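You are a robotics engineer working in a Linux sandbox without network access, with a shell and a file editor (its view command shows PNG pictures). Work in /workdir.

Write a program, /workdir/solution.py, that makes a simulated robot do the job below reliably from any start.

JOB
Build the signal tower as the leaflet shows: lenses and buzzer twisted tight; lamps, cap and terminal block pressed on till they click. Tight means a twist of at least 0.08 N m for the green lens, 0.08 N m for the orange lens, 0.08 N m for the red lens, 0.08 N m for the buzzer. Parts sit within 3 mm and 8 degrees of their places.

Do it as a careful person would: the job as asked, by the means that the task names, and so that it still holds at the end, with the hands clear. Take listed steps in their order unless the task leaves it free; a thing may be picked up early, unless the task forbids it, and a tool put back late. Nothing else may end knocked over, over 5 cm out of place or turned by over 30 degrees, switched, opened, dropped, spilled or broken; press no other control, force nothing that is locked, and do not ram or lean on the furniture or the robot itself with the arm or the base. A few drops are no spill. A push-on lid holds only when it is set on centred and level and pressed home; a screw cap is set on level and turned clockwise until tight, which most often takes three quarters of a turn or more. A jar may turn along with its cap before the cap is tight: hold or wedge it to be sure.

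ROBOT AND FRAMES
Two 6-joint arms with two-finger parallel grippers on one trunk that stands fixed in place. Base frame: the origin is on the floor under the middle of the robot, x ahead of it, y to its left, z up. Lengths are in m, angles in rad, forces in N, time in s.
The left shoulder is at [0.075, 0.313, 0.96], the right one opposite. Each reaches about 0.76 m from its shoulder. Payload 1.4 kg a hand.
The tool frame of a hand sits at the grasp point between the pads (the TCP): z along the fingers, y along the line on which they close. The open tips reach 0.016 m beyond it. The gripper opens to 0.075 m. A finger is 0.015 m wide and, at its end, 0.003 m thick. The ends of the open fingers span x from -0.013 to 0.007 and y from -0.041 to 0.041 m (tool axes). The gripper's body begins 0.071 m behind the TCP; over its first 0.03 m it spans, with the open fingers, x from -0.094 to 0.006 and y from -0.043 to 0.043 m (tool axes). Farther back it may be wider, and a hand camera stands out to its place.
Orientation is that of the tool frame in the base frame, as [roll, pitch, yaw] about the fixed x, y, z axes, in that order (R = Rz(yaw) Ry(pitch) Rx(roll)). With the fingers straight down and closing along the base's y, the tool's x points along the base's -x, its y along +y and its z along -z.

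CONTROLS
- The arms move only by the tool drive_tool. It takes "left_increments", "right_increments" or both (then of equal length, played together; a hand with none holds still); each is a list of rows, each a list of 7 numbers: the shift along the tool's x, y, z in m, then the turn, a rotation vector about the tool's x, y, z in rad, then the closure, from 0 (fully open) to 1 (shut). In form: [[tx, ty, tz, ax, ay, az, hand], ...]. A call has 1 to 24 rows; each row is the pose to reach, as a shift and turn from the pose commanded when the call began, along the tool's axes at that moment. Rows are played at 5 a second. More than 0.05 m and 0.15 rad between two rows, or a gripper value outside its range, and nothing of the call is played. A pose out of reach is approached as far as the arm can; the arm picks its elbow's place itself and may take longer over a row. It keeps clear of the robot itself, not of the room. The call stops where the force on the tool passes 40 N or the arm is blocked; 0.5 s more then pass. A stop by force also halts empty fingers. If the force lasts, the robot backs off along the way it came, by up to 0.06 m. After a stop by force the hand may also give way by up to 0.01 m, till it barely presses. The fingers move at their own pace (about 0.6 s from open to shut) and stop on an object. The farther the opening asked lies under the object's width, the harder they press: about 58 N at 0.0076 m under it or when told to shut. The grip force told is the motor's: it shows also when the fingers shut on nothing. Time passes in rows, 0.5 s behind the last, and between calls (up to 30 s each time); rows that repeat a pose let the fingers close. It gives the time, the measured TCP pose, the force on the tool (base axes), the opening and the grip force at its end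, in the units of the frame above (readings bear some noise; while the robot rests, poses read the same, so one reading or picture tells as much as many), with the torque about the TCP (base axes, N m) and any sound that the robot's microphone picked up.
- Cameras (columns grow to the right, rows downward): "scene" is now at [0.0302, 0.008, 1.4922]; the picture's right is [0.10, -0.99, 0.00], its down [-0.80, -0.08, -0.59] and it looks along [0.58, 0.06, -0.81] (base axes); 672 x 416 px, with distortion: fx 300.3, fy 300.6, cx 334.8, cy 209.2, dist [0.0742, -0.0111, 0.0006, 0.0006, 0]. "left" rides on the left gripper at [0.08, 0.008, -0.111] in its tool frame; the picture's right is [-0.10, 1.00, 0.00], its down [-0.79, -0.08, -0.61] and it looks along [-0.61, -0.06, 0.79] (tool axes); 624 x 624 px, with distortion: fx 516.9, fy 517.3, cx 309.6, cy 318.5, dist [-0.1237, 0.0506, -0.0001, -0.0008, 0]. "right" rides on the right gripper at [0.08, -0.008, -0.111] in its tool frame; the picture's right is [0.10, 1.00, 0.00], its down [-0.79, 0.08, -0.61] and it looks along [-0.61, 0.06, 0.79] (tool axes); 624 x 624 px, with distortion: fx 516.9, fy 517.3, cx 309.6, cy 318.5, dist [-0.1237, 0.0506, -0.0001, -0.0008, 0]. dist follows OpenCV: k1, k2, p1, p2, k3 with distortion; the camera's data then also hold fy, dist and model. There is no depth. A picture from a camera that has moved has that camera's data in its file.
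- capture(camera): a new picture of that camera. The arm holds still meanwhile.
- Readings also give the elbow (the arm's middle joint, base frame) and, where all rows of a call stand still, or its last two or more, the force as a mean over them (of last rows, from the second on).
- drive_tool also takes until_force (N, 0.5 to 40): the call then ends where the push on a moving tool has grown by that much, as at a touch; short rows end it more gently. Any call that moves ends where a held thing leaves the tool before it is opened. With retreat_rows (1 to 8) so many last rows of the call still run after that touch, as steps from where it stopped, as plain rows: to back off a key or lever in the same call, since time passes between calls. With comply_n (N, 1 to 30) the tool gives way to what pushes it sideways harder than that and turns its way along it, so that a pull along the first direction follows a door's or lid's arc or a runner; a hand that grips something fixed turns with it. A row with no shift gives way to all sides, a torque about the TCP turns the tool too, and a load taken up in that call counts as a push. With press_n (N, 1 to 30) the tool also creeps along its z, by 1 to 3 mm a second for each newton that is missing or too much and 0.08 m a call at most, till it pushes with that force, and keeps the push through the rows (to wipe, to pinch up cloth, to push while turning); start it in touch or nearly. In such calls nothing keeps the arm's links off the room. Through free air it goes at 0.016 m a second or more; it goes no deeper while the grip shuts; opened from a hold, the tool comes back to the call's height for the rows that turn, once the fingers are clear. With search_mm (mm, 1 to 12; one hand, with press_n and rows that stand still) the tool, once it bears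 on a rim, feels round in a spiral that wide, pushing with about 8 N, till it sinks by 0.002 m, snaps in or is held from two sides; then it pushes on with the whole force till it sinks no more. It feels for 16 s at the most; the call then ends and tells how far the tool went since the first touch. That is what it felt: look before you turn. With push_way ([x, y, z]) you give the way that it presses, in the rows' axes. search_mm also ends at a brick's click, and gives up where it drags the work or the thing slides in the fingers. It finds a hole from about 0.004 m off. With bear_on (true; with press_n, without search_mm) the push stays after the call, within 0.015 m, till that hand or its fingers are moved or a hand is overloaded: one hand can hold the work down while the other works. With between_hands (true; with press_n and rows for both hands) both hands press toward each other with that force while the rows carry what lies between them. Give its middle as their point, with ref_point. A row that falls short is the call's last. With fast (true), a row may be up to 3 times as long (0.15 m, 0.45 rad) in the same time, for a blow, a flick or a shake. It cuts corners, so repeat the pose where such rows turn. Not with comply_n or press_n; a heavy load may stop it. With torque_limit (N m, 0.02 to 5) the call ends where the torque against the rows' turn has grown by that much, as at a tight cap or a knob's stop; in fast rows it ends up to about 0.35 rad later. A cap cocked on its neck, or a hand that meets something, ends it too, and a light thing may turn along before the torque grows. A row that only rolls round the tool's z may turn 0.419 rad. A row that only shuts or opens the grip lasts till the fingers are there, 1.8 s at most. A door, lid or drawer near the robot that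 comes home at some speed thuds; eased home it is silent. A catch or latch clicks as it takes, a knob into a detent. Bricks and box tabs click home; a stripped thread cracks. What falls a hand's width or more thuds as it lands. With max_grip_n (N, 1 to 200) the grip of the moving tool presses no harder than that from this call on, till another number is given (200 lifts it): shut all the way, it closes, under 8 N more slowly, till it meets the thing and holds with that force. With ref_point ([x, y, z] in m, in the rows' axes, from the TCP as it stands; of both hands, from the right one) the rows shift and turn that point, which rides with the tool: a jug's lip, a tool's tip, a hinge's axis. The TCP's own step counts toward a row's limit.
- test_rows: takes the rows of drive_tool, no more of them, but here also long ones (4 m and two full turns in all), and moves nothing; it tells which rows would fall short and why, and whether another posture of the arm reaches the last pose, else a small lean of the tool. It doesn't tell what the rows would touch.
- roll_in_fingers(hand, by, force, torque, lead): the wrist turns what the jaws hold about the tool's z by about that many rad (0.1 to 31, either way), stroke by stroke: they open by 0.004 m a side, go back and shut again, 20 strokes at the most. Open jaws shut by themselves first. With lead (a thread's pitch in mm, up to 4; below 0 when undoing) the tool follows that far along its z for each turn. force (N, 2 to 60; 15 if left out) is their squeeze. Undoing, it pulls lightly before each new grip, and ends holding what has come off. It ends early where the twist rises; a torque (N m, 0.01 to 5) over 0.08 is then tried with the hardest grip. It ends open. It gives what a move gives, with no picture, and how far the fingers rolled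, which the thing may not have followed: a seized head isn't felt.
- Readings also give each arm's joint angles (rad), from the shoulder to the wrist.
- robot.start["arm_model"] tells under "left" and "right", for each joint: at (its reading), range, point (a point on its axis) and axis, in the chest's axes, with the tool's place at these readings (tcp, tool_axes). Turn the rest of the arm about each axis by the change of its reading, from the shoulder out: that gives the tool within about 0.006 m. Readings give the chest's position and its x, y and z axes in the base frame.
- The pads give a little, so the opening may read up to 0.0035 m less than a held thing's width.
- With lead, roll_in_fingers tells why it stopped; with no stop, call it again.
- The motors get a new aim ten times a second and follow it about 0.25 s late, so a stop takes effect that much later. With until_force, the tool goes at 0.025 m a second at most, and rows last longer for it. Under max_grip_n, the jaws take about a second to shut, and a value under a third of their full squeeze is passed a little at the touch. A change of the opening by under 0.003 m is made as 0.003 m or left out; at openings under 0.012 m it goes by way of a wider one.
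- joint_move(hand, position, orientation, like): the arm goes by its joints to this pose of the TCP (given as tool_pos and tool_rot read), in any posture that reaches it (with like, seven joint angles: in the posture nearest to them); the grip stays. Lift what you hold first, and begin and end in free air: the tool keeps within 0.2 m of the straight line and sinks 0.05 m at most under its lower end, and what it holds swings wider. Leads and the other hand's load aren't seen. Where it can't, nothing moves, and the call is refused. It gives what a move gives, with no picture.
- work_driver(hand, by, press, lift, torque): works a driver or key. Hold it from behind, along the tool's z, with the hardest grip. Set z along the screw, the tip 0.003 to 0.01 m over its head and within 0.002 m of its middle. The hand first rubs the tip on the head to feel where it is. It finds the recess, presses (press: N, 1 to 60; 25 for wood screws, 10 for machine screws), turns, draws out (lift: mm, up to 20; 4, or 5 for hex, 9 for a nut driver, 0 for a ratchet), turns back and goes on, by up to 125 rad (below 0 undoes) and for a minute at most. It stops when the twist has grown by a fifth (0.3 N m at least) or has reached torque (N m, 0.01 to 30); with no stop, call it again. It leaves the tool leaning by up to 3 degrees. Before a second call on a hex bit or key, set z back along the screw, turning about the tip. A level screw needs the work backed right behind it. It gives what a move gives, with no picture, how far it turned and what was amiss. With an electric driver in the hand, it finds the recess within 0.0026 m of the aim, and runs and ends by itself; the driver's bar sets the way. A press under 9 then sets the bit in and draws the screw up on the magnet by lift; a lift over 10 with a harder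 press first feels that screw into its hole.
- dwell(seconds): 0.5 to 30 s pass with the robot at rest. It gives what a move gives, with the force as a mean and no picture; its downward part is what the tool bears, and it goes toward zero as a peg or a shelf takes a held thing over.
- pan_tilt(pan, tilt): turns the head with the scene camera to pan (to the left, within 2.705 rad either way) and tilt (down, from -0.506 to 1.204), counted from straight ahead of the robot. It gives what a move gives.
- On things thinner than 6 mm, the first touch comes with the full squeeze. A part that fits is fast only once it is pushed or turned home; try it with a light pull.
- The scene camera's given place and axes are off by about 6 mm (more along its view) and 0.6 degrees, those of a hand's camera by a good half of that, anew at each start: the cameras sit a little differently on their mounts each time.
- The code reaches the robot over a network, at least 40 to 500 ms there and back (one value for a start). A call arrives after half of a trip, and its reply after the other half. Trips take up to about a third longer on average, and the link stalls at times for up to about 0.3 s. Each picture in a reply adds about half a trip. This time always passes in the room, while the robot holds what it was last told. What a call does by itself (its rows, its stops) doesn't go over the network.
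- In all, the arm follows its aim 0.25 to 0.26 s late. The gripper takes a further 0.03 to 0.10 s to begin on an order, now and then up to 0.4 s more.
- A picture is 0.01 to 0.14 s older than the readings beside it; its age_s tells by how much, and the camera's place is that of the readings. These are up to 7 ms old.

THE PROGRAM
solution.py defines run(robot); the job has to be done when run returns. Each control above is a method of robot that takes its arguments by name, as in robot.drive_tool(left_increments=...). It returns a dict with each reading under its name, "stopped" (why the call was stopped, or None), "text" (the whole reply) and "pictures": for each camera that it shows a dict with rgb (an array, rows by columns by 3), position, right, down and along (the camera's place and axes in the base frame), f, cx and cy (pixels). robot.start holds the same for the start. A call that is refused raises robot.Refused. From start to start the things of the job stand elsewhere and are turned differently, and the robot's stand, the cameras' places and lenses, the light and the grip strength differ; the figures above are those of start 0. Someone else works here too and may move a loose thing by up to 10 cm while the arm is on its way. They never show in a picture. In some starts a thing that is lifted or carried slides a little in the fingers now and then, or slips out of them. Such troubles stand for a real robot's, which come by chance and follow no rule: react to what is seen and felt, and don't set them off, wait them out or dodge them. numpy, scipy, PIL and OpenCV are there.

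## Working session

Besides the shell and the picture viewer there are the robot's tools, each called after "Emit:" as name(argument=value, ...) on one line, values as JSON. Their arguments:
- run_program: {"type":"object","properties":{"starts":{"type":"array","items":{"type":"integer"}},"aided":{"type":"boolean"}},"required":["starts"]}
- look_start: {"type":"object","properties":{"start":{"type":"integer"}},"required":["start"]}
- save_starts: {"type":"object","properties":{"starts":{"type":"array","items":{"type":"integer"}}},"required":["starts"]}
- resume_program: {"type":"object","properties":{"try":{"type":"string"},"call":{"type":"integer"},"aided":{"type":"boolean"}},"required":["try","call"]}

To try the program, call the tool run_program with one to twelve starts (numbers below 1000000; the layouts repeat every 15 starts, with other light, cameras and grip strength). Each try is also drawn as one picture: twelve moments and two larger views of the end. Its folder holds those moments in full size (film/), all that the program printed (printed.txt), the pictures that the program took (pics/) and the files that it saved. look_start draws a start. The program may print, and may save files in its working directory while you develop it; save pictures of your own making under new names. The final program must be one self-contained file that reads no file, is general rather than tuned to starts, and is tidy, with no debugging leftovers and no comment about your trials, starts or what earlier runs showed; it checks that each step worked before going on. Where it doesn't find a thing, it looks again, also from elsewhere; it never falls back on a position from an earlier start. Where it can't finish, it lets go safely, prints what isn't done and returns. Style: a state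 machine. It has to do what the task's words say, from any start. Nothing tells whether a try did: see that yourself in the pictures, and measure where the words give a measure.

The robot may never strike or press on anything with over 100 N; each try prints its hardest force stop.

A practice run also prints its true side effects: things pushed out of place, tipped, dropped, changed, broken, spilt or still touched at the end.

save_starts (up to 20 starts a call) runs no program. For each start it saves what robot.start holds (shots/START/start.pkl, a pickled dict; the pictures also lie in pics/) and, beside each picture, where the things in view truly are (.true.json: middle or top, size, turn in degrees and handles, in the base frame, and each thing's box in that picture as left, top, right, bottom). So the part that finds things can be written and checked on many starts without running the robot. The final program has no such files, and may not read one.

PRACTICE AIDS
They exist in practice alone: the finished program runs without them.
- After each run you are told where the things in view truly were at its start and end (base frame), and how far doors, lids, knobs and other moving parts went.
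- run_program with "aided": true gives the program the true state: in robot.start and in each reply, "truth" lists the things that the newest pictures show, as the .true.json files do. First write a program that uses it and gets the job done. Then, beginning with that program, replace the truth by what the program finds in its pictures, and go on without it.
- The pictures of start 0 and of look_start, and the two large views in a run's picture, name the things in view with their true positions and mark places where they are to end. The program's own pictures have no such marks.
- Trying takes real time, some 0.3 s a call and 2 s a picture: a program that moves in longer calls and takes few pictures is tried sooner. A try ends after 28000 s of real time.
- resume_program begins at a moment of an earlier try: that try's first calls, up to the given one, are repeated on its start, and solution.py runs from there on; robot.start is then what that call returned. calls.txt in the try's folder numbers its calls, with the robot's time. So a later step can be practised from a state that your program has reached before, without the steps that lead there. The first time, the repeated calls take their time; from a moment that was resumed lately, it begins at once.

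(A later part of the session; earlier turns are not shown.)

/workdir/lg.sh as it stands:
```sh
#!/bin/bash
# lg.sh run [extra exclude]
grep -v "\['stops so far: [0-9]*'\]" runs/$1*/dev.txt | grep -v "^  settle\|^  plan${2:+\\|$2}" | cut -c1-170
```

```bash
cd /workdir; cat src/g_build.py
```

```text
# ---------------------------------------------------------------- the job

class Builder:
    """The state machine: each state is a method that returns the next one."""
    STROKE = 0.4        # how far the hand swings to either side in a twist
    THREAD = 4.2        # how far a part is turned at the least
    TIGHT = 0.18        # the twist, in N m, that counts as tight with the joints' friction in it
    ATTEMPTS = 7        # at seating one part
    PATIENCE = 8        # setbacks allowed in one step

    def __init__(self, robot):
        self.robot = robot
        self.arms = [Arm(robot, "left"), Arm(robot, "right")]
        self.untaught = list(self.arms)
        self.steps = leaflet()
        self.done = 0                           # how many steps are finished
        self.setbacks = 0                       # in the present step
        self.tries = 0                          # at seating the present part
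        self.foot = upright(UP * FOOT.top)      # pose of the top of its post
        self.waiting = {}                       # kind -> likely poses, best first
        self.part = None                        # pose of the present part where it waits
        self.plan = None
        self.held = None                        # the part's pose in the tool's frame
        self.seated = False                     # whether the part has been set on its seat
        self.loose = None                       # its pose, if it was let go there short of home
        self.fast = False                       # whether it has clicked or is tight

    def run(self):
        state = self.start
        while state:
            try:
                state = state()
            except (Setback, self.robot.Refused) as reason:
                print(f"{self.step.kind.name}: {reason}")
                self.setbacks += 1
                state = (self.recover if self.setbacks < self.PATIENCE else
                         self.give_up if self.setbacks < self.PATIENCE + 3 else None)
        missing = [step.kind.name for step in self.steps[self.done:]]
        print("Not done: " + ", ".join(missing) if missing else "The tower is built.")

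    @property
    def step(self):
        return self.steps[min(self.done, len(self.steps) - 1)]

    @property
    def arm(self):
        return self.plan.arm

    def needed(self, kind):
        return sum(step.kind is kind for step in self.steps[self.done:])

    # -- the tower so far

    def tower(self, count=None):
        """The shape of the tower after so many steps, and the pose of its top."""
        parts = [(FOOT, FOOT.top)] + [(s.kind, s.top) for s in self.steps[1:self.done if count is None else count]]
        top = max(height for _, height in parts)
        shape = sum((kind.shape.shifted(UP * (height - top)) for kind, height in parts), Shape())
        return shape, upright([*self.foot[:2, 3], top], yaw_of(self.foot))

    def home(self):
        """The pose where the present part belongs."""
        seat = self.foot @ pose(HEADER_AT) if self.step.kind is TERMINAL else self.foot
        return upright([*seat[:2, 3], self.step.top], yaw_of(self.foot))

    def see_tower(self, arm, view, shift=0.004, tilt=0.03):
        shape, guess = self.tower()
        fit = locate(view, shape, guess, shift, tilt)
        if fit.support < 0.55:
            raise Setback("the tower isn't where it was")
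        if self.step.kind is TERMINAL and self.held is not None:
            turns = [fit.place @ upright((0, 0, 0), angle) for angle in np.arange(-5, 6) * 1.5 * shift]
            fit = max((refine(view, shape + PLATE, place, place, [0.002] * 3 + [0.02] * 3) for place in turns),
                      key=lambda fit: fit.score)
        place = arm.learn(fit.place, guess[2, 3])
        self.foot = upright([*place[:2, 3], FOOT.top], yaw_of(place))

    def spot_tower(self, survey):
        shape, top = self.tower()
        shown = next((s for s in reversed(self.steps[1:self.done]) if s.kind is not JOINT), None)
        height = top[2, 3]
        spots = ((*FOOT.spots[1][:2], (height - FOOT.top) / MM + 30), shown.kind.spots[0]) if shown else FOOT.spots
        near = survey.distance_to(self.foot[:3, 3]) < (0.15 if self.foot[0, 3] else 9)
        found = survey.spot(Kind("foot", shape, height, spots, FOOT.width), near, on_board=False)
        if not found:
            raise Setback("the foot isn't to be seen")
        self.foot[:2, 3] = found[0][1][:2, 3]
        if self.done == 0:
            away = survey.distance_to(self.foot[:3, 3])
            for _, header in survey.spot(SOCKET, (away > 0.045) & (away < 0.08), on_board=False)[:1]:
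                bearing = np.arctan2(*(header - self.foot)[1::-1, 3]) - np.arctan2(*HEADER_AT[1::-1])
                self.foot = upright(self.foot[:3, 3], bearing)

    # -- keeping clear

    def obstacles(self):
        """The other waiting parts, and the tower, each as a list of (top's middle, radius)."""
        parts = [(place[:3, 3], kind.width / 2) for kind, places in self.waiting.items()
                 for place in places[:self.needed(kind)] if place is not self.part]
        top = self.tower()[1][:3, 3]
        return parts, [(top, 0.0235), (top - UP * 0.011, 0.028)]

    def safe_height(self):
        return max(self.tower(self.done + self.seated)[1][2, 3], 0.803) + (0.045 if self.held is None else 0.06)

    def go_over(self, arm, goal):
        """Takes the hand to the goal over all that stands."""
        for other in self.arms:
            if other is not arm:
                self.withdraw(other)
        arm.travel(*(nudged(place, UP * max(self.safe_height() - place[2, 3], 0)) for place in (arm.tool, goal)), goal)

    def withdraw(self, arm):
        if not arm.parked:
            arm.travel(nudged(arm.tool, UP * max(self.safe_height() - arm.tool[2, 3], 0.005)))
            arm.park()

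    # -- planning a step

    def can_put(self, arm, tool, margins):
        step, (parts, tower) = self.step, self.obstacles()
        opening = step.width_for(tool, self.home()) + step.release
        return (hand_is_clear(tool, opening, parts if step.kind.round else parts + tower, margins[1])
                and arm.reaches_over(tool, step.clears + 0.015, margins[0]))

    def can_take(self, arm, tool, margins):
        step, (parts, tower) = self.step, self.obstacles()
        return (hand_is_clear(tool, step.width_for(tool, self.part) + 0.024, parts + tower, margins[1])
                and arm.reaches_over(tool, step.tips + 0.01, margins[0]))

    def plans(self, arm, margins, known_yaw):
        """The arm's ways of holding the part that work both where it is and at its home, with their costs."""
        step, part, home = self.step, self.part, self.home()
        from_part, from_home = arm.chain.bearing(part[:3, 3]), arm.chain.bearing(home[:3, 3])
        groups = [(from_part + SWINGS, from_home + SWINGS, 0.0)]
        if known_yaw and step.kind is TERMINAL:
            groups = [(headings(part, [side], from_part), headings(home, [side], from_home), penalty)
                      for side, penalty in ((np.pi / 2, 0.0), (0, 0.15))]
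        elif known_yaw:
            groups = [(headings(part, (np.pi / 2, 0, 0.3, -0.3, 0.6, -0.6), from_part), from_home + SWINGS, 0.0)]
        for takes, puts, penalty in groups:
            for pitch in np.arange(0.35, 0.9, 0.05):
                put = first(h for h in puts if self.can_put(arm, step.grasp(home, h, pitch), margins))
                take = None if put is None else first(
                    h for h in takes if self.can_take(arm, step.grasp(part, h, pitch), margins))
                if take is not None:
                    swing = abs(take - from_part) + abs(put - from_home) + abs(from_part)
                    yield pitch + penalty + 0.2 * swing, Plan(arm, pitch, take, put)
                    break

    def make_plan(self, known_yaw):
        for margins in MARGINS:
            plans = [plan for arm in self.arms for plan in self.plans(arm, margins, known_yaw)]
            if plans:
                return min(plans, key=lambda item: item[0])[1]
        raise Setback("no arm reaches both it and its place")

    def find_put(self):
        """Chooses the heading at the tower for the part as it is held; tells whether there is one."""
        bearing = self.arm.chain.bearing(self.home()[:3, 3])
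        choices = bearing + SWINGS if self.step.kind.round else self.plan.put + np.array([0, np.pi])
        for margins, self.plan.put in itertools.product((*MARGINS, (-0.004, -0.002)), choices):
            if self.can_put(self.arm, self.tool_for(0), margins):
                return True
        return False

    def part_grasp(self):
        return self.step.grasp(self.part, self.plan.take, self.plan.pitch)

    def tool_for(self, height):
        """The tool's pose that holds the part upright at this height over its home."""
        home = self.home()
        goal = nudged(home, UP * height) @ inverse(self.held)
        swing = wrap(self.plan.put - heading_of(goal))
        return swung(goal, home[:3, 3], swing if self.step.kind.round else np.pi * round(swing / np.pi))

    def height(self):
        """How far the held part is above its home."""
        return (self.arm.tool @ self.held)[2, 3] - self.step.top

    # -- seeing the part

    def see_part(self, view, shift, tilt, spin=0.0):
        kind, arm = self.step.kind, self.arm
        fit = locate(view.only(kind.colour), kind.shape, self.part, shift, tilt, spin)
        if fit.support < 0.55:
            raise Setback("it isn't where it was")
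        place = arm.learn(fit.place, kind.top, 0.01 if kind.width > 0.05 else 0.03)
        self.part[:] = upright(place[:3, 3], yaw_of(place))
        view.covers.append((kind.shape, fit.place))
        return fit.place

    def see_held(self, view, shift=0.003, tilt=0.04):
        kind, tool = self.step.kind, self.arm.tool
        shape, part = kind.shape + TONGUE if kind is TERMINAL else kind.shape, view.only(kind.colour)
        fits = [locate(part, shape, tool @ self.held, *reach, 0.0 if kind.round else 0.04)
                for reach in ((shift, tilt), (0.016, 0.3))]
        fits = [fit for fit in fits if abs(carry(inverse(tool), fit.place[:3, 3])[1]) < 0.003]
        fit = max(fits, key=lambda fit: fit.merit * (1.15 if fit is fits[0] else 1), default=None)
        if fit is None or fit.support < 0.45:
            raise Setback("it doesn't show in the fingers")
        self.held = inverse(tool) @ fit.place
        view.covers.append((shape, fit.place))

    # -- states

    def start(self):
        for arm in self.arms:
            arm.park()
            arm.set_opening(arm.WIDEST)
        return self.survey

    def survey(self):
        """Finds the tower and the parts that wait, from the head."""
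        self.robot.pan_tilt(pan=0.1, tilt=1.0)
        survey = Survey(self.robot.capture(camera="scene")["pictures"]["scene"])
        self.spot_tower(survey)
        if self.held is not None:
            return self.bring
        survey.rule_out(*self.tower())
        free = survey.distance_to(self.foot[:3, 3]) > 0.085
        self.waiting = {}
        for kind in (*LENSES.values(), *LAMPS.values(), TERMINAL, LID, SOUNDER, JOINT):
            if self.needed(kind):
                self.waiting[kind] = [place for _, place in survey.spot(kind, free)]
                for place in self.waiting[kind][:self.needed(kind)]:
                    survey.rule_out(kind.shape, place)
                    free &= survey.distance_to(place[:3, 3]) > 0.03
        return self.calibrate if self.untaught else self.choose

    def calibrate(self):
        """Each arm looks at the foot from several sides, and so learns its own errors."""
        arm = self.untaught[0]
        arm.expect(self.foot[:3, 3], 0.008 if arm is self.arms[0] else 0.003)
        bearing = arm.chain.bearing(self.foot[:3, 3])
        mounted = False
        for swing, rise, shift, tilt in ((0, 0.055, 0.04, 0.17), (0.45, 0.025, 0.03, 0.12),
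                                         (-0.45, 0.025, 0.03, 0.12), (0, 0.02, 0.015, 0.06)):
            arm.travel(backed(grasp_pose(self.foot[:3, 3], 0, bearing + swing, 0.5), rise, 0.8 * rise))
            mounted = mounted or arm.find_fingers()
            self.see_tower(arm, arm.look(), shift, tilt)
        self.withdraw(self.untaught.pop(0))
        return self.calibrate if self.untaught else self.choose

    def choose(self):
        """Chooses the part, the arm and the way of holding it for the present step."""
        kind = self.step.kind
        places = sorted(self.waiting[kind][:self.needed(kind)], key=lambda place: np.linalg.norm((place - self.foot)[:2, 3]))
        if not places:
            raise Setback("it isn't to be seen")
        for self.part in places[:-1]:
            with suppress(Setback):
                self.plan = self.make_plan(known_yaw=False)
                return self.approach
        self.part = places[-1]
        self.plan = self.make_plan(known_yaw=False)
        return self.approach

    def approach(self):
        """Finds the part with the hand's camera."""
        step, arm = self.step, self.arm
        arm.expect(self.part[:3, 3], 0.01)
        self.go_over(arm, backed(self.part_grasp(), step.tips + 0.03, 0.035))
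        view = arm.look()
        place = self.see_part(view, 0.035, 0.08, 0.0 if step.kind.round else np.pi / 2)
        if step.kind is JOINT:
            rails = locate(view, RAILS, place, 0.004, 0.02, np.pi / 2)
            self.part[:] = upright(self.part[:3, 3], yaw_of(rails.place))
        if step.kind in (JOINT, TERMINAL):
            self.plan = self.make_plan(known_yaw=True)
            self.arm.expect(self.part[:3, 3], 0.003)
            self.go_over(self.arm, backed(self.part_grasp(), step.tips + 0.02, 0.02))
            self.see_part(self.arm.look(), 0.015, 0.05, 0.0 if step.kind.round else 0.1)
        return self.take

    def take(self):
        """Grips the part and lifts it."""
        step, arm = self.step, self.arm
        arm.set_opening(step.width_for(self.part_grasp(), self.part) + 0.024)
        arm.travel(backed(self.part_grasp(), step.tips + 0.006))
        self.see_part(arm.look(), 0.005, 0.03, 0.0 if step.kind.round else 0.05)
        arm.settle(self.part_grasp(), 1.0 * MM, 1.0 * MM)
        self.take_hold(self.part)
        arm.move(backed(arm.tool, 0.025), pace=0.5)
        return self.bring

    def take_hold(self, place):
        self.arm.grip(30 if self.step.way == "press" else 15)
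        self.held = inverse(self.arm.tool) @ place
        if not self.holds():
            raise Setback("the fingers didn't shut on it")

    def holds(self):
        """Whether the fingers stand as far apart as the part is wide."""
        return abs(self.arm.opening + 0.001 - self.step.width_for(np.eye(4), self.held)) < 0.003

    def bring(self):
        """Carries the part over its place."""
        step, arm = self.step, self.arm
        if not self.find_put():
            return self.put_back
        self.go_over(arm, self.tool_for(step.clears + 0.018))
        arm.expect(self.foot[:3, 3], 0.004)
        view = arm.look()
        self.see_held(view)
        self.see_tower(arm, view, 0.02, 0.05)
        if not self.find_put():
            return self.put_back
        arm.settle(self.tool_for(step.clears + 0.006), 1.5 * MM, 3 * MM)
        return self.line_up

    def line_up(self):
        """Holds the part just over its seat, till the picture shows them in line."""
        step, arm = self.step, self.arm
        for _ in range(5):
            arm.settle(self.tool_for(step.meets + 0.003))
            view = arm.look()
            self.see_held(view)
            self.see_tower(arm, view)
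            miss = difference(self.tool_for(step.meets) @ self.held, arm.tool @ self.held)
            if np.hypot(*miss[:2]) < 0.8 * MM and np.linalg.norm(miss[3:]) < 0.025:
                break
        return self.seat

    def seat(self):
        """Lowers the part into its seat and feels whether it goes in."""
        step, arm = self.step, self.arm
        self.seated = True
        arm.move(self.tool_for(step.meets - 0.004), pace=0.3, least=5)
        arm.move(self.tool_for(self.height() - 0.002), force=-3 * UP, least=4)
        if self.tries and self.height() > step.meets - 0.003:
            arm.feel_about(self.tool_for(self.height()), 0.004 + 0.001 * self.tries)
        if step.way == "press":
            return self.press
        if self.height() > step.meets - 0.002:
            return self.back_off
        return self.twist if step.way == "twist" else self.release

    def press(self):
        self.fast = self.arm.push(self.tool_for(0.002), min(19 + 5 * self.tries, 32))
        return self.release if self.fast else self.back_off

    def back_off(self):
        """Pulls lightly on a part that didn't seem to go in."""
        step, arm = self.step, self.arm
        arm.relax()
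        arm.move(self.tool_for(step.meets + 0.008), pace=0.5, least=5)
        view = arm.look()
        self.see_held(view)
        self.see_tower(arm, view)
        if step.way != "lay" and self.height() < 0.003:
            self.fast = step.way == "press"
            return self.release if self.fast else self.twist
        self.seated, self.tries = False, self.tries + 1
        return self.line_up if self.tries < self.ATTEMPTS else self.give_up

    def twist(self):
        """Turns the part clockwise, stroke by stroke, with a grip so light that it slides once it is tight."""
        arm, centre, middle = self.arm, self.home()[:3, 3], self.tool_for(0.001)
        stroke = next((angle for angle in self.STROKE * np.array([1, 0.75, 0.5]) if all(
            arm.can_reach(swung(middle, centre, end), 0.5) for end in (angle, -angle))), 0.3 * self.STROKE)
        arc = [swung(middle, centre, angle) for angle in np.linspace(stroke, -stroke, 7)]
        grip, firm = 8, 0
        for turned_by in np.arange(stroke, 4 * np.pi, 2 * stroke):
            if turned_by > stroke:
                arm.set_opening(0.072)
                arm.move(*arc[::-1])
            arm.grip(grip)
            arm.move(*arc[0 if turned_by > stroke else 3:], force=-UP * (3 if turned_by < 2.5 else 0), pace=0.7)
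            firm = firm + 1 if arm.twist > self.TIGHT else 0
            arm.relax()
            if turned_by > self.THREAD and firm >= 2:
                self.fast = True
                return self.release
            if turned_by > self.THREAD and not firm:
                grip += 1.5
        raise Setback("it doesn't get tight")

    def release(self):
        self.let_go()
        return self.check

    def let_go(self):
        arm = self.arm
        arm.relax()
        arm.set_opening(arm.opening + self.step.release)
        self.held = None
        arm.move(backed(arm.tool, self.step.tips + 0.004), backed(arm.tool, self.step.tips + 0.015, 0.015), pace=0.5)

    def check(self):
        """Looks whether the part sits where it belongs."""
        step, view, home = self.step, self.arm.look(), self.home()
        if step.kind is JOINT:
            shape, top = self.tower(self.done + 1)
            offset = locate(view, shape, top, 0.006, 0.04).place @ inverse(top)
            view.covers.append((self.tower()[0], offset @ self.tower()[1]))
            home = offset @ home
            fit = refine(view, RING, home, home, [0.001] * 3 + [0.02] * 3)
        else:
            if step.kind is TERMINAL:
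                view.covers.append((POST, self.foot))
            fit = locate(view.only(step.kind.colour), step.kind.shape, home, 0.008, 0.05, 0.0 if step.kind.round else 0.05)
        miss = difference(fit.place, home)
        sits = fit.support > 0.6 and abs(miss[2]) < 0.003 and np.hypot(*miss[3:5]) < 0.1
        if sits and (self.fast or step.way == "lay"):
            self.waiting[step.kind] = [place for place in self.waiting[step.kind] if place is not self.part]
            self.done += 1
            self.setbacks, self.tries, self.seated, self.fast = 0, 0, False, False
            return self.choose if self.done < len(self.steps) else self.finish
        self.tries, self.fast = self.tries + 1, False
        if self.tries >= self.ATTEMPTS:
            return self.give_up
        if not sits:
            fit = locate(view.only(step.kind.colour), step.kind.shape, nudged(home, UP * 0.005), 0.012, 0.35)
        if fit.support < 0.5:
            self.seated = False
            raise Setback("it has come off the tower")
        self.loose = fit.place
        return self.tamp if step.kind is JOINT and np.linalg.norm((fit.place - home)[:2, 3]) < 0.006 else self.regrip

    def tamp(self):
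        """Pushes down a ring that hangs on the neck, with a fingertip at either side."""
        arm, touch = self.arm, grasp_pose(self.home()[:3, 3], 0, self.plan.put, self.plan.pitch)
        arm.set_opening(0.051)
        arm.settle(backed(touch, 0.018))
        arm.move(touch, force=-2 * UP, pace=0.3, least=8)
        self.let_go()
        return self.check

    def regrip(self):
        """Takes hold again of a part that lies on its seat but isn't home."""
        step, arm = self.step, self.arm
        place = upright(self.loose[:3, 3], yaw_of(self.home()))
        grasp = step.grasp(place, self.plan.put, self.plan.pitch)
        arm.set_opening(step.width_for(grasp, place) + step.release)
        arm.settle(backed(grasp, step.tips + 0.004))
        arm.settle(grasp, 1.0 * MM, 1.5 * MM, tries=2)
        self.take_hold(place)
        return self.twist if step.way == "twist" and self.height() < 0.0035 else self.back_off

    def finish(self):
        for arm in self.arms:
            self.withdraw(arm)

    def put_back(self):
        """Sets the held part down where it was taken."""
        self.set_down()
        raise Setback("its place is out of reach as it is held")

    def set_down(self):
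        arm = self.arm
        goal = self.part @ inverse(self.held)
        swing = wrap(self.plan.take - heading_of(goal))
        goal = swung(goal, self.part[:3, 3], swing if self.step.kind.round else 0.0)
        self.go_over(arm, backed(goal, 0.02))
        arm.settle(backed(goal, 0.011))
        arm.move(goal, force=-2 * UP, pace=0.3, least=5)
        self.seated = False
        self.let_go()

    def recover(self):
        """Sorts out where the part is after a setback, and looks anew."""
        if self.held is not None and not self.holds():
            self.held = None
            self.arm.set_opening(Arm.WIDEST)
        if self.seated:
            return self.release if self.held is None or self.fast else self.back_off
        if self.held is None:
            self.finish()
        else:
            self.go_over(self.arm, backed(self.part_grasp(), 0.07, 0.03))
        return self.survey

    def give_up(self):
        if self.held is not None and self.seated:
            self.let_go()
        elif self.held is not None:
            self.set_down()
        return self.finish


def run(robot):
    Builder(robot).run()
```

```bash
cd /workdir; ls runs | tail -30; ./lg.sh 018_start0 | head -120
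```

```text
009_start0
010_start0
011_start0
012_start0
013_start0
014_start0
014_start1
014_start3
014_start4
015_start0
015_start1
015_start3
015_start4
016_start1
016_start2
016_start5
016_start7
017_start1
018_start0
018_start1
018_start10
018_start11
018_start12
018_start13
018_start14
018_start3
018_start4
018_start6
018_start8
018_start9
## start 0 terminal block call 0 foot [0.0 0.0]
## survey 0 terminal block call 4 foot [0.0 0.0]
  scene pic 1
## calibrate 0 terminal block call 6 foot [534.7 85.6]
  fit 0 find_fingers [-3.6 -0.9 0.7|0.1 0.1 -0.1] sup 0.95 sc 0.83 n 234 0.4s
  fit 1 see_tower [-5.5 -1.4 0.5|-1.4 -0.5 -0.0] sup 0.97 sc 0.76 n 327 0.4s
  fit 2 see_tower [0.2 0.6 0.4|0.4 0.3 -0.0] sup 0.95 sc 0.74 n 390 0.4s
  fit 3 see_tower [0.1 0.0 0.1|-0.2 -0.0 -0.0] sup 0.96 sc 0.74 n 403 0.4s
  fit 4 see_tower [0.2 0.1 0.2|0.0 0.2 -0.0] sup 0.95 sc 0.74 n 419 0.3s
## calibrate 0 terminal block call 18 foot [533.4 86.2]
  fit 5 find_fingers [1.8 4.1 -3.2|-0.3 0.0 -0.1] sup 0.94 sc 0.80 n 224 0.4s
  fit 6 see_tower [-3.9 1.7 -0.7|0.5 -0.1 0.0] sup 0.96 sc 0.77 n 307 0.5s
  fit 7 see_tower [1.3 0.5 0.9|0.5 0.0 -0.0] sup 0.92 sc 0.71 n 369 0.6s
  fit 8 see_tower [-0.5 -1.1 -0.1|-0.7 0.2 -0.0] sup 0.95 sc 0.73 n 375 0.4s
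  fit 9 see_tower [0.2 0.2 0.1|0.0 0.0 0.0] sup 0.95 sc 0.73 n 391 0.5s
## choose 0 terminal block call 30 foot [533.5 86.3]
## approach 0 terminal block call 30 foot [533.5 86.3]
  fit 10 see_part [-5.7 -3.6 -0.9|-0.7 -0.2 -77.4] sup 0.99 sc 0.84 n 133 1.1s
  fit 11 see_part [2.1 -3.4 1.6|-0.3 0.5 1.8] sup 0.88 sc 0.66 n 145 0.4s
## take 0 terminal block call 38 foot [533.5 86.3]
  fit 12 see_part [-1.1 -0.4 -0.5|-0.2 0.1 -0.2] sup 0.92 sc 0.60 n 160 0.3s
    take [-33.3 -329.7 15.6|0.2 0.6 -53.9] F [-1.5, 0.1, -0.8] Tz 0 w 0.0133 27.8
## bring 0 terminal block call 48 foot [533.5 86.3]
  fit 13 see_held [-1.2 0.5 0.2|0.1 0.4 -0.9] sup 0.82 sc 0.54 n 137 0.3s
  fit 14 see_held [-1.4 0.7 0.3|0.1 0.5 -0.9] sup 0.83 sc 0.54 n 138 0.3s
  fit 15 see_tower [-0.1 0.6 -0.1|0.1 0.1 0.0] sup 0.90 sc 0.74 n 314 0.5s
## line_up 0 terminal block call 52 foot [533.9 86.2]
  fit 16 see_held [-0.4 -0.1 0.0|0.7 -0.1 -0.3] sup 0.89 sc 0.57 n 136 0.3s
  fit 17 see_held [1.7 -1.4 -2.6|4.0 6.7 -1.1] sup 0.88 sc 0.60 n 138 0.3s
  fit 18 see_tower [0.6 0.4 -0.3|-0.2 0.2 -0.0] sup 0.92 sc 0.77 n 150 0.3s
  fit 19 see_held [-0.2 -0.1 0.0|0.3 -0.1 -0.1] sup 0.93 sc 0.56 n 136 0.3s
  fit 20 see_held [2.1 -1.3 -2.6|3.2 6.9 -0.7] sup 0.89 sc 0.60 n 144 0.3s
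  fit 21 see_tower [0.0 0.3 0.4|-0.3 0.1 -0.0] sup 0.93 sc 0.77 n 152 0.3s
    line_up [-0.3 -0.3 11.6|0.6 0.1 -0.1] F [-1.4, 0.1, -1.1] Tz 0.03 w 0.0133 28
## seat 0 terminal block call 61 foot [534.0 86.5]
    seat [1.5 -1.5 8.3|-0.1 -0.1 -0.1] F [0.1, 0.0, 2.2] Tz -0.04 w 0.0133 28.2
## press 0 terminal block call 63 foot [534.0 86.5]
    push 19 False [4.7 -2.3 9.5|-0.4 -0.7 -0.2] F [-2.6, 0.5, 2.2] Tz -0.01 w 0.0133 27.7
    press [4.7 -2.3 9.5|-0.4 -0.7 -0.2] F [-2.6, 0.5, 2.2] Tz -0.01 w 0.0133 27.7
## back_off 0 terminal block call 64 foot [534.0 86.5]
  fit 22 see_held [-0.1 0.2 0.6|-1.4 -2.3 0.4] sup 0.84 sc 0.49 n 125 0.3s
  fit 23 see_held [2.8 -1.6 -3.0|3.4 6.9 -0.7] sup 0.79 sc 0.53 n 148 0.3s
  fit 24 see_tower [-0.3 0.1 -0.0|-0.3 0.1 0.0] sup 0.90 sc 0.75 n 154 0.3s
    back_off [-0.1 0.3 14.5|-1.4 -2.2 0.2] F [1.4, 0.1, -1.1] Tz 0 w 0.0133 28
## line_up 0 terminal block call 67 foot [533.8 86.3]
  fit 25 see_held [-0.6 0.0 0.1|-0.4 0.0 -1.5] sup 0.86 sc 0.49 n 130 0.2s
  fit 26 see_held [2.7 -1.7 -3.7|4.6 9.2 -1.1] sup 0.84 sc 0.57 n 142 0.2s
  fit 27 see_tower [-0.2 0.7 -0.4|-0.4 0.0 -0.0] sup 0.95 sc 0.77 n 150 0.3s
  fit 28 see_held [-0.3 0.0 0.0|0.0 0.0 -0.5] sup 0.87 sc 0.49 n 133 0.2s
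  fit 29 see_held [3.2 -1.6 -3.8|4.9 9.2 0.3] sup 0.82 sc 0.55 n 146 0.3s
  fit 30 see_tower [-0.0 0.3 -0.2|-0.5 0.1 -0.0] sup 0.92 sc 0.76 n 145 0.3s
    line_up [-0.0 -0.3 10.9|-0.1 -0.1 -0.8] F [-1.0, 1.2, -0.3] Tz -0.04 w 0.0133 27.8
## seat 0 terminal block call 72 foot [533.7 86.6]
    seat [0.9 -0.7 8.1|-0.2 -0.5 -0.1] F [0.2, -0.7, 2.7] Tz -0.01 w 0.0133 28.2
## press 0 terminal block call 76 foot [533.7 86.6]
    push 24 False [1.3 -0.5 7.0|-0.3 -0.5 -0.2] F [-2.0, 0.4, 6.5] Tz -0.02 w 0.0133 28.1
    press [1.3 -0.5 7.0|-0.3 -0.5 -0.2] F [-2.0, 0.4, 6.5] Tz -0.02 w 0.0133 28.1
## back_off 0 terminal block call 77 foot [533.7 86.6]
  fit 31 see_held [-0.3 0.1 0.7|-1.1 -2.5 -0.1] sup 0.90 sc 0.50 n 124 0.2s
  fit 32 see_held [-0.1 0.1 0.7|-1.1 -2.6 -0.1] sup 0.92 sc 0.50 n 123 0.2s
  fit 33 see_tower [0.5 0.6 0.3|-0.5 -0.0 -0.0] sup 0.89 sc 0.75 n 150 0.2s
    back_off [-2.2 0.7 12.8|-1.0 -2.0 -0.2] F [-0.2, -1.2, -0.8] Tz -0.01 w 0.0133 28.3
## line_up 0 terminal block call 80 foot [533.8 86.9]
  fit 34 see_held [-0.1 0.1 0.0|-0.0 -0.1 0.0] sup 0.86 sc 0.45 n 136 0.2s
  fit 35 see_held [3.1 -1.8 -5.3|6.3 10.4 0.1] sup 0.83 sc 0.49 n 172 0.2s
  fit 36 see_tower [-0.1 -0.5 -0.4|-0.4 0.1 0.0] sup 0.91 sc 0.75 n 148 0.2s
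  fit 37 see_held [-0.2 0.0 0.0|0.1 -0.0 -0.1] sup 0.87 sc 0.46 n 124 0.2s
  fit 38 see_held [-0.4 0.1 -3.9|5.5 12.1 -0.1] sup 0.86 sc 0.56 n 142 0.3s
  fit 39 see_tower [0.2 -0.2 -0.3|-0.6 0.2 -0.0] sup 0.89 sc 0.73 n 162 0.2s
  fit 40 see_held [-0.1 -0.1 1.9|-0.5 -1.6 -0.3] sup 0.64 sc 0.44 n 144 0.2s
  fit 41 see_held [0.8 0.0 3.9|-5.1 -12.5 1.8] sup 0.85 sc 0.54 n 129 0.3s
  fit 42 see_tower [-0.3 0.6 0.6|-0.1 0.2 -0.0] sup 0.86 sc 0.67 n 205 0.2s
  fit 43 see_held [-0.1 -0.2 0.1|0.8 -0.2 0.2] sup 0.93 sc 0.45 n 127 0.2s
  fit 44 see_held [11.5 -4.5 -7.0|4.5 12.8 -1.0] sup 0.73 sc 0.55 n 118 0.2s
  fit 45 see_tower [0.2 0.2 -0.1|-0.4 -0.0 -0.0] sup 0.94 sc 0.77 n 142 0.2s
    line_up [-0.1 -0.2 11.4|0.7 -0.3 0.4] F [-0.7, 0.5, -0.4] Tz 0.01 w 0.0133 28
## seat 0 terminal block call 91 foot [534.2 86.1]
    seat [-2.1 2.1 4.0|0.4 1.0 0.1] F [1.0, -0.8, 0.3] Tz 0.02 w 0.0133 27.9
## press 0 terminal block call 95 foot [534.2 86.1]
    push 29 False [-0.8 1.6 2.6|0.2 0.5 0.1] F [2.6, 0.3, 0.0] Tz -0.05 w 0.0133 28.1
    press [-0.8 1.6 2.6|0.2 0.5 0.1] F [2.6, 0.3, 0.0] Tz -0.05 w 0.0133 28.1
## back_off 0 terminal block call 96 foot [534.2 86.1]
  fit 46 see_held [-0.1 -0.1 0.0|0.3 -0.1 -0.2] sup 0.89 sc 0.46 n 129 0.2s
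  fit 47 see_held [2.1 -1.2 -2.6|2.8 6.3 -0.8] sup 0.85 sc 0.50 n 130 0.2s
  fit 48 see_tower [0.1 0.4 -0.0|-0.6 -0.1 -0.0] sup 0.96 sc 0.77 n 142 0.2s
    back_off [-0.6 0.6 12.9|0.3 0.2 -0.1] F [1.5, 0.3, -1.1] Tz -0.03 w 0.0133 28.1
## line_up 0 terminal block call 99 foot [534.0 86.4]
  fit 49 see_held [-0.1 0.0 0.1|-0.1 -0.4 0.1] sup 0.86 sc 0.44 n 129 0.2s
  fit 50 see_held [2.1 -1.1 -4.6|4.1 12.8 -0.9] sup 0.78 sc 0.49 n 145 0.2s
  fit 51 see_tower [0.2 0.1 -0.5|-0.5 0.1 -0.0] sup 0.95 sc 0.78 n 141 0.2s
  fit 52 see_held [0.3 -0.1 -0.2|0.1 0.4 0.0] sup 0.89 sc 0.46 n 128 0.2s
  fit 53 see_held [3.3 -1.5 -5.1|4.1 13.2 -0.7] sup 0.79 sc 0.49 n 144 0.2s
  fit 54 see_tower [-0.2 0.3 -0.2|-0.5 0.2 -0.0] sup 0.95 sc 0.77 n 151 0.2s
    line_up [0.1 -0.1 10.6|0.3 0.5 -0.1] F [-1.8, -0.1, -0.1] Tz 0.02 w 0.0133 28
## seat 0 terminal block call 107 foot [534.1 86.2]
    seat [-2.0 0.5 2.0|0.3 0.5 0.0] F [3.5, -0.8, -0.3] Tz -0.03 w 0.0133 27.5
## press 0 terminal block call 109 foot [534.1 86.2]
    push 32 False [-1.5 0.4 2.2|0.2 0.1 -0.1] F [0.1, -0.3, 1.4] Tz -0.02 w 0.0133 28.6
    press [-1.5 0.4 2.2|0.2 0.1 -0.1] F [0.1, -0.3, 1.4] Tz -0.02 w 0.0133 28.6
## back_off 0 terminal block call 110 foot [534.1 86.2]
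  fit 55 see_held [-0.1 0.1 0.1|-0.0 -0.2 0.2] sup 0.91 sc 0.46 n 128 0.2s
  fit 56 see_held [11.5 -4.4 -7.1|3.6 13.0 -1.2] sup 0.73 sc 0.56 n 115 0.2s
  fit 57 see_tower [0.1 -0.1 0.4|-0.7 0.0 0.0] sup 0.94 sc 0.76 n 147 0.2s
    back_off [-1.4 0.3 13.0|0.2 0.2 0.1] F [1.6, -0.1, -1.4] Tz 0.03 w 0.0133 27.8
## line_up 0 terminal block call 113 foot [534.0 86.1]
  fit 58 see_held [-0.5 0.2 0.4|-0.3 -0.8 0.1] sup 0.87 sc 0.45 n 128 0.2s
  fit 59 see_held [1.6 -1.0 -2.5|2.7 6.5 -1.1] sup 0.88 sc 0.51 n 132 0.2s
  fit 60 see_tower [0.0 0.3 -0.2|-0.5 0.1 -0.0] sup 0.93 sc 0.77 n 150 0.2s
    line_up [-0.5 0.0 12.6|-0.3 -1.1 0.1] F [-0.3, -0.7, 0.7] Tz 0.02 w 0.0133 28.5
## seat 0 terminal block call 116 foot [534.0 86.1]
    seat [-2.2 1.1 2.3|0.5 0.6 -0.0] F [3.0, -0.8, 2.3] Tz 0.08 w 0.0133 28
## press 0 terminal block call 120 foot [534.0 86.1]
    push 32 False [-1.5 1.0 2.5|0.3 0.0 -0.2] F [-3.6, 1.6, 1.8] Tz -0.01 w 0.0133 27.8
    press [-1.5 1.0 2.5|0.3 0.0 -0.2] F [-3.6, 1.6, 1.8] Tz -0.01 w 0.0133 27.8
## back_off 0 terminal block call 121 foot [534.0 86.1]
  fit 61 see_held [0.4 -0.2 -0.4|0.2 0.7 -0.1] sup 0.92 sc 0.48 n 124 0.2s
  fit 62 see_held [0.6 -0.3 -0.4|0.2 0.8 -0.1] sup 0.93 sc 0.48 n 128 0.2s
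  fit 63 see_tower [0.6 0.9 -0.1|-0.5 0.1 0.0] sup 0.92 sc 0.75 n 146 0.3s
    back_off [-1.1 0.5 11.8|0.4 1.2 -0.0] F [0.7, -0.9, -1.4] Tz -0.01 w 0.0133 27.8
## line_up 0 terminal block call 124 foot [534.4 86.5]
```

```bash
cd /workdir; cat fv.py; cat t25.py; python3 t25.py 018; for s in 0 1 3 4 6 8 9 10 11 12 13 14; do echo "== $s"; cat runs/018_start$s/printed.txt | head -20; grep -c "## back_off" runs/018_start$s/dev.txt; grep "## \(back_off\|tamp\|regrip\|put_back\)" runs/018_start$s/dev.txt | cut -c1-60; done
```

```text
"""fv.py run fit... : overlays; also helpers"""
from dv import *
def getfit(run,n):
    run=glob.glob(f'runs/{run}*')[0] if not run.startswith('runs') else run
    F=pickle.load(open(run+'/fits.pkl','rb'))[n]
    pics=[p[:-4] for p in sorted(glob.glob(run+'/pics/*.png'),key=lambda p:int(os.path.basename(p).split('_')[0])) if not os.path.basename(p).startswith('000')]
    v=View(load(pics[F['pic']-1]),F['cam']); v.covers=[(Shape(**s),p) for s,p in F['covers']]
    return v,Shape(**F['shape']),F
if __name__=='__main__':
    items=[]
    for n in sys.argv[2:]:
        v,s,F=getfit(sys.argv[1],int(n)); items.append((v,[(s,F['place'])],'%s %s %.2f'%(n,F['who'],F['support'])))
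    overlay(items,size=int(os.environ.get('S',380)),cols=int(os.environ.get('C',4)))
from fv import *
# support statistics by who/kind
from collections import defaultdict
S=defaultdict(list); steps=leaflet()
for run in sorted(sum((glob.glob('runs/'+a+'*') for a in sys.argv[1:]),[])):
    if not os.path.exists(run+'/fits.pkl'): continue
    FF=pickle.load(open(run+'/fits.pkl','rb'))
    for F in FF:
        if F['who']=='see_held' and F['args'][0]>0.01: continue
        k=steps[min(F['step'],12)].kind.name.split()[-1] if F['who']!='see_tower' else str(F['step'])
        S[F['who'],k+('*' if F['args'] is None else '')].append((F['support'],run[5:8]+'_start'+run.split('start')[1],F['n']))
for k in sorted(S): a=sorted(S[k]); print(k,len(a),'med %.2f'%a[len(a)//2][0],*['%.2f(%s %d)'%x for x in a[:3] if x[0]<0.66])
('approach', 'ring') 48 med 0.80 0.62(018_start14 105) 0.65(018_start13 153)
('check', 'block') 11 med 0.91
('check', 'buzzer') 13 med 0.88
('check', 'cap') 11 med 0.93
('check', 'lamp') 33 med 0.87
('check', 'lens') 34 med 0.95
('check', 'ring') 46 med 0.83
('check', 'ring*') 45 med 0.92 0.38(018_start11 157)
('find_fingers', 'block') 24 med 0.94
('see_held', 'block') 62 med 0.88 0.61(018_start13 19) 0.64(018_start0 40)
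('see_held', 'buzzer') 25 med 0.85 0.40(018_start8 151)
('see_held', 'cap') 26 med 0.96
('see_held', 'lamp') 93 med 0.87
('see_held', 'lens') 99 med 0.85
('see_held', 'ring') 112 med 0.85 0.00(018_start14 108)
('see_part', 'block') 36 med 0.96
('see_part', 'buzzer') 29 med 0.86 0.20(018_start13 170) 0.21(018_start13 168) 0.22(018_start13 172)
('see_part', 'cap') 22 med 0.91
('see_part', 'lamp') 66 med 0.86
('see_part', 'lens') 69 med 0.94 0.03(018_start12 92)
('see_part', 'ring') 144 med 0.85 0.56(018_start11 143)
('see_tower', '0') 158 med 0.93
('see_tower', '1') 35 med 0.91
('see_tower', '10') 25 med 0.87
('see_tower', '11') 25 med 0.84
('see_tower', '12') 26 med 0.79
('see_tower', '2') 39 med 0.76
('see_tower', '3') 42 med 0.74
('see_tower', '4') 26 med 0.80
('see_tower', '5') 29 med 0.80
('see_tower', '6') 27 med 0.83
('see_tower', '7') 26 med 0.84
('see_tower', '8') 25 med 0.83
('see_tower', '9') 30 med 0.83
== 0
Not done: terminal block, joint ring, green lamp, green lens, joint ring, orange lamp, orange lens, joint ring, red lamp, red lens, joint ring, buzzer, cap
7
## back_off 0 terminal block call 64 foot [534.0 86.5]
## back_off 0 terminal block call 77 foot [533.7 86.6]
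## back_off 0 terminal block call 96 foot [534.2 86.1]
## back_off 0 terminal block call 110 foot [534.1 86.2]
## back_off 0 terminal block call 121 foot [534.0 86.1]
## back_off 0 terminal block call 132 foot [533.9 86.0]
## back_off 0 terminal block call 144 foot [534.0 86.2]
== 1
The tower is built.
0
== 3
The tower is built.
0
== 4
The tower is built.
1
## back_off 0 terminal block call 60 foot [425.7 141.5]
== 6
The tower is built.
0
== 8
orange lens: the left arm stopped: stopped in row 12 (left hand): the held thing left the tool; the commanded pose is now the measured one
red lens: the left arm stopped: stopped in row 3 (left hand): the held thing left the tool; the commanded pose is now the measured one
buzzer: the right arm stopped: stopped in row 14 (right hand): the held thing left the tool; the commanded pose is now the measured one
The tower is built.
0
## regrip 9 red lens call 502 foot [468.5 30.7]
## regrip 11 buzzer call 665 foot [467.3 32.4]
== 9
joint ring: the fingers didn't shut on it
joint ring: the fingers didn't shut on it
joint ring: the fingers didn't shut on it
The tower is built.
0
== 10
joint ring: the fingers didn't shut on it
The tower is built.
0
== 11
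The tower is built.
2
## back_off 0 terminal block call 58 foot [570.4 72.4]
## back_off 0 terminal block call 70 foot [570.5 72.9]
## tamp 10 joint ring call 526 foot [570.8 71.2]
== 12
orange lens: it isn't where it was
The tower is built.
1
## back_off 3 green lens call 159 foot [474.3 98.2]
== 13
buzzer: it isn't where it was
buzzer: it isn't where it was
buzzer: it isn't where it was
buzzer: it isn't where it was
The tower is built.
0
== 14
buzzer: the left arm stopped: stopped in row 3 (left hand): the held thing left the tool; the commanded pose is now the measured one
The tower is built.
0
## regrip 11 buzzer call 551 foot [498.0 156.5]
```

```bash
cd /workdir; python3 fv.py 018_start0 19 20 22 37 38 43 44 46; ls runs/018_start0 runs/018_start0/film
```

```text
runs/018_start0:
calls.txt
dev.txt
film
film.png
fits.pkl
joints.pkl
pics
printed.txt
solution.py

runs/018_start0/film:
00_0s.png
01_18s.png
02_39s.png
03_68s.png
04_86s.png
05_107s.png
06_129s.png
07_156s.png
08_189s.png
09_238s.png
10_288s.png
11_337s.png
```

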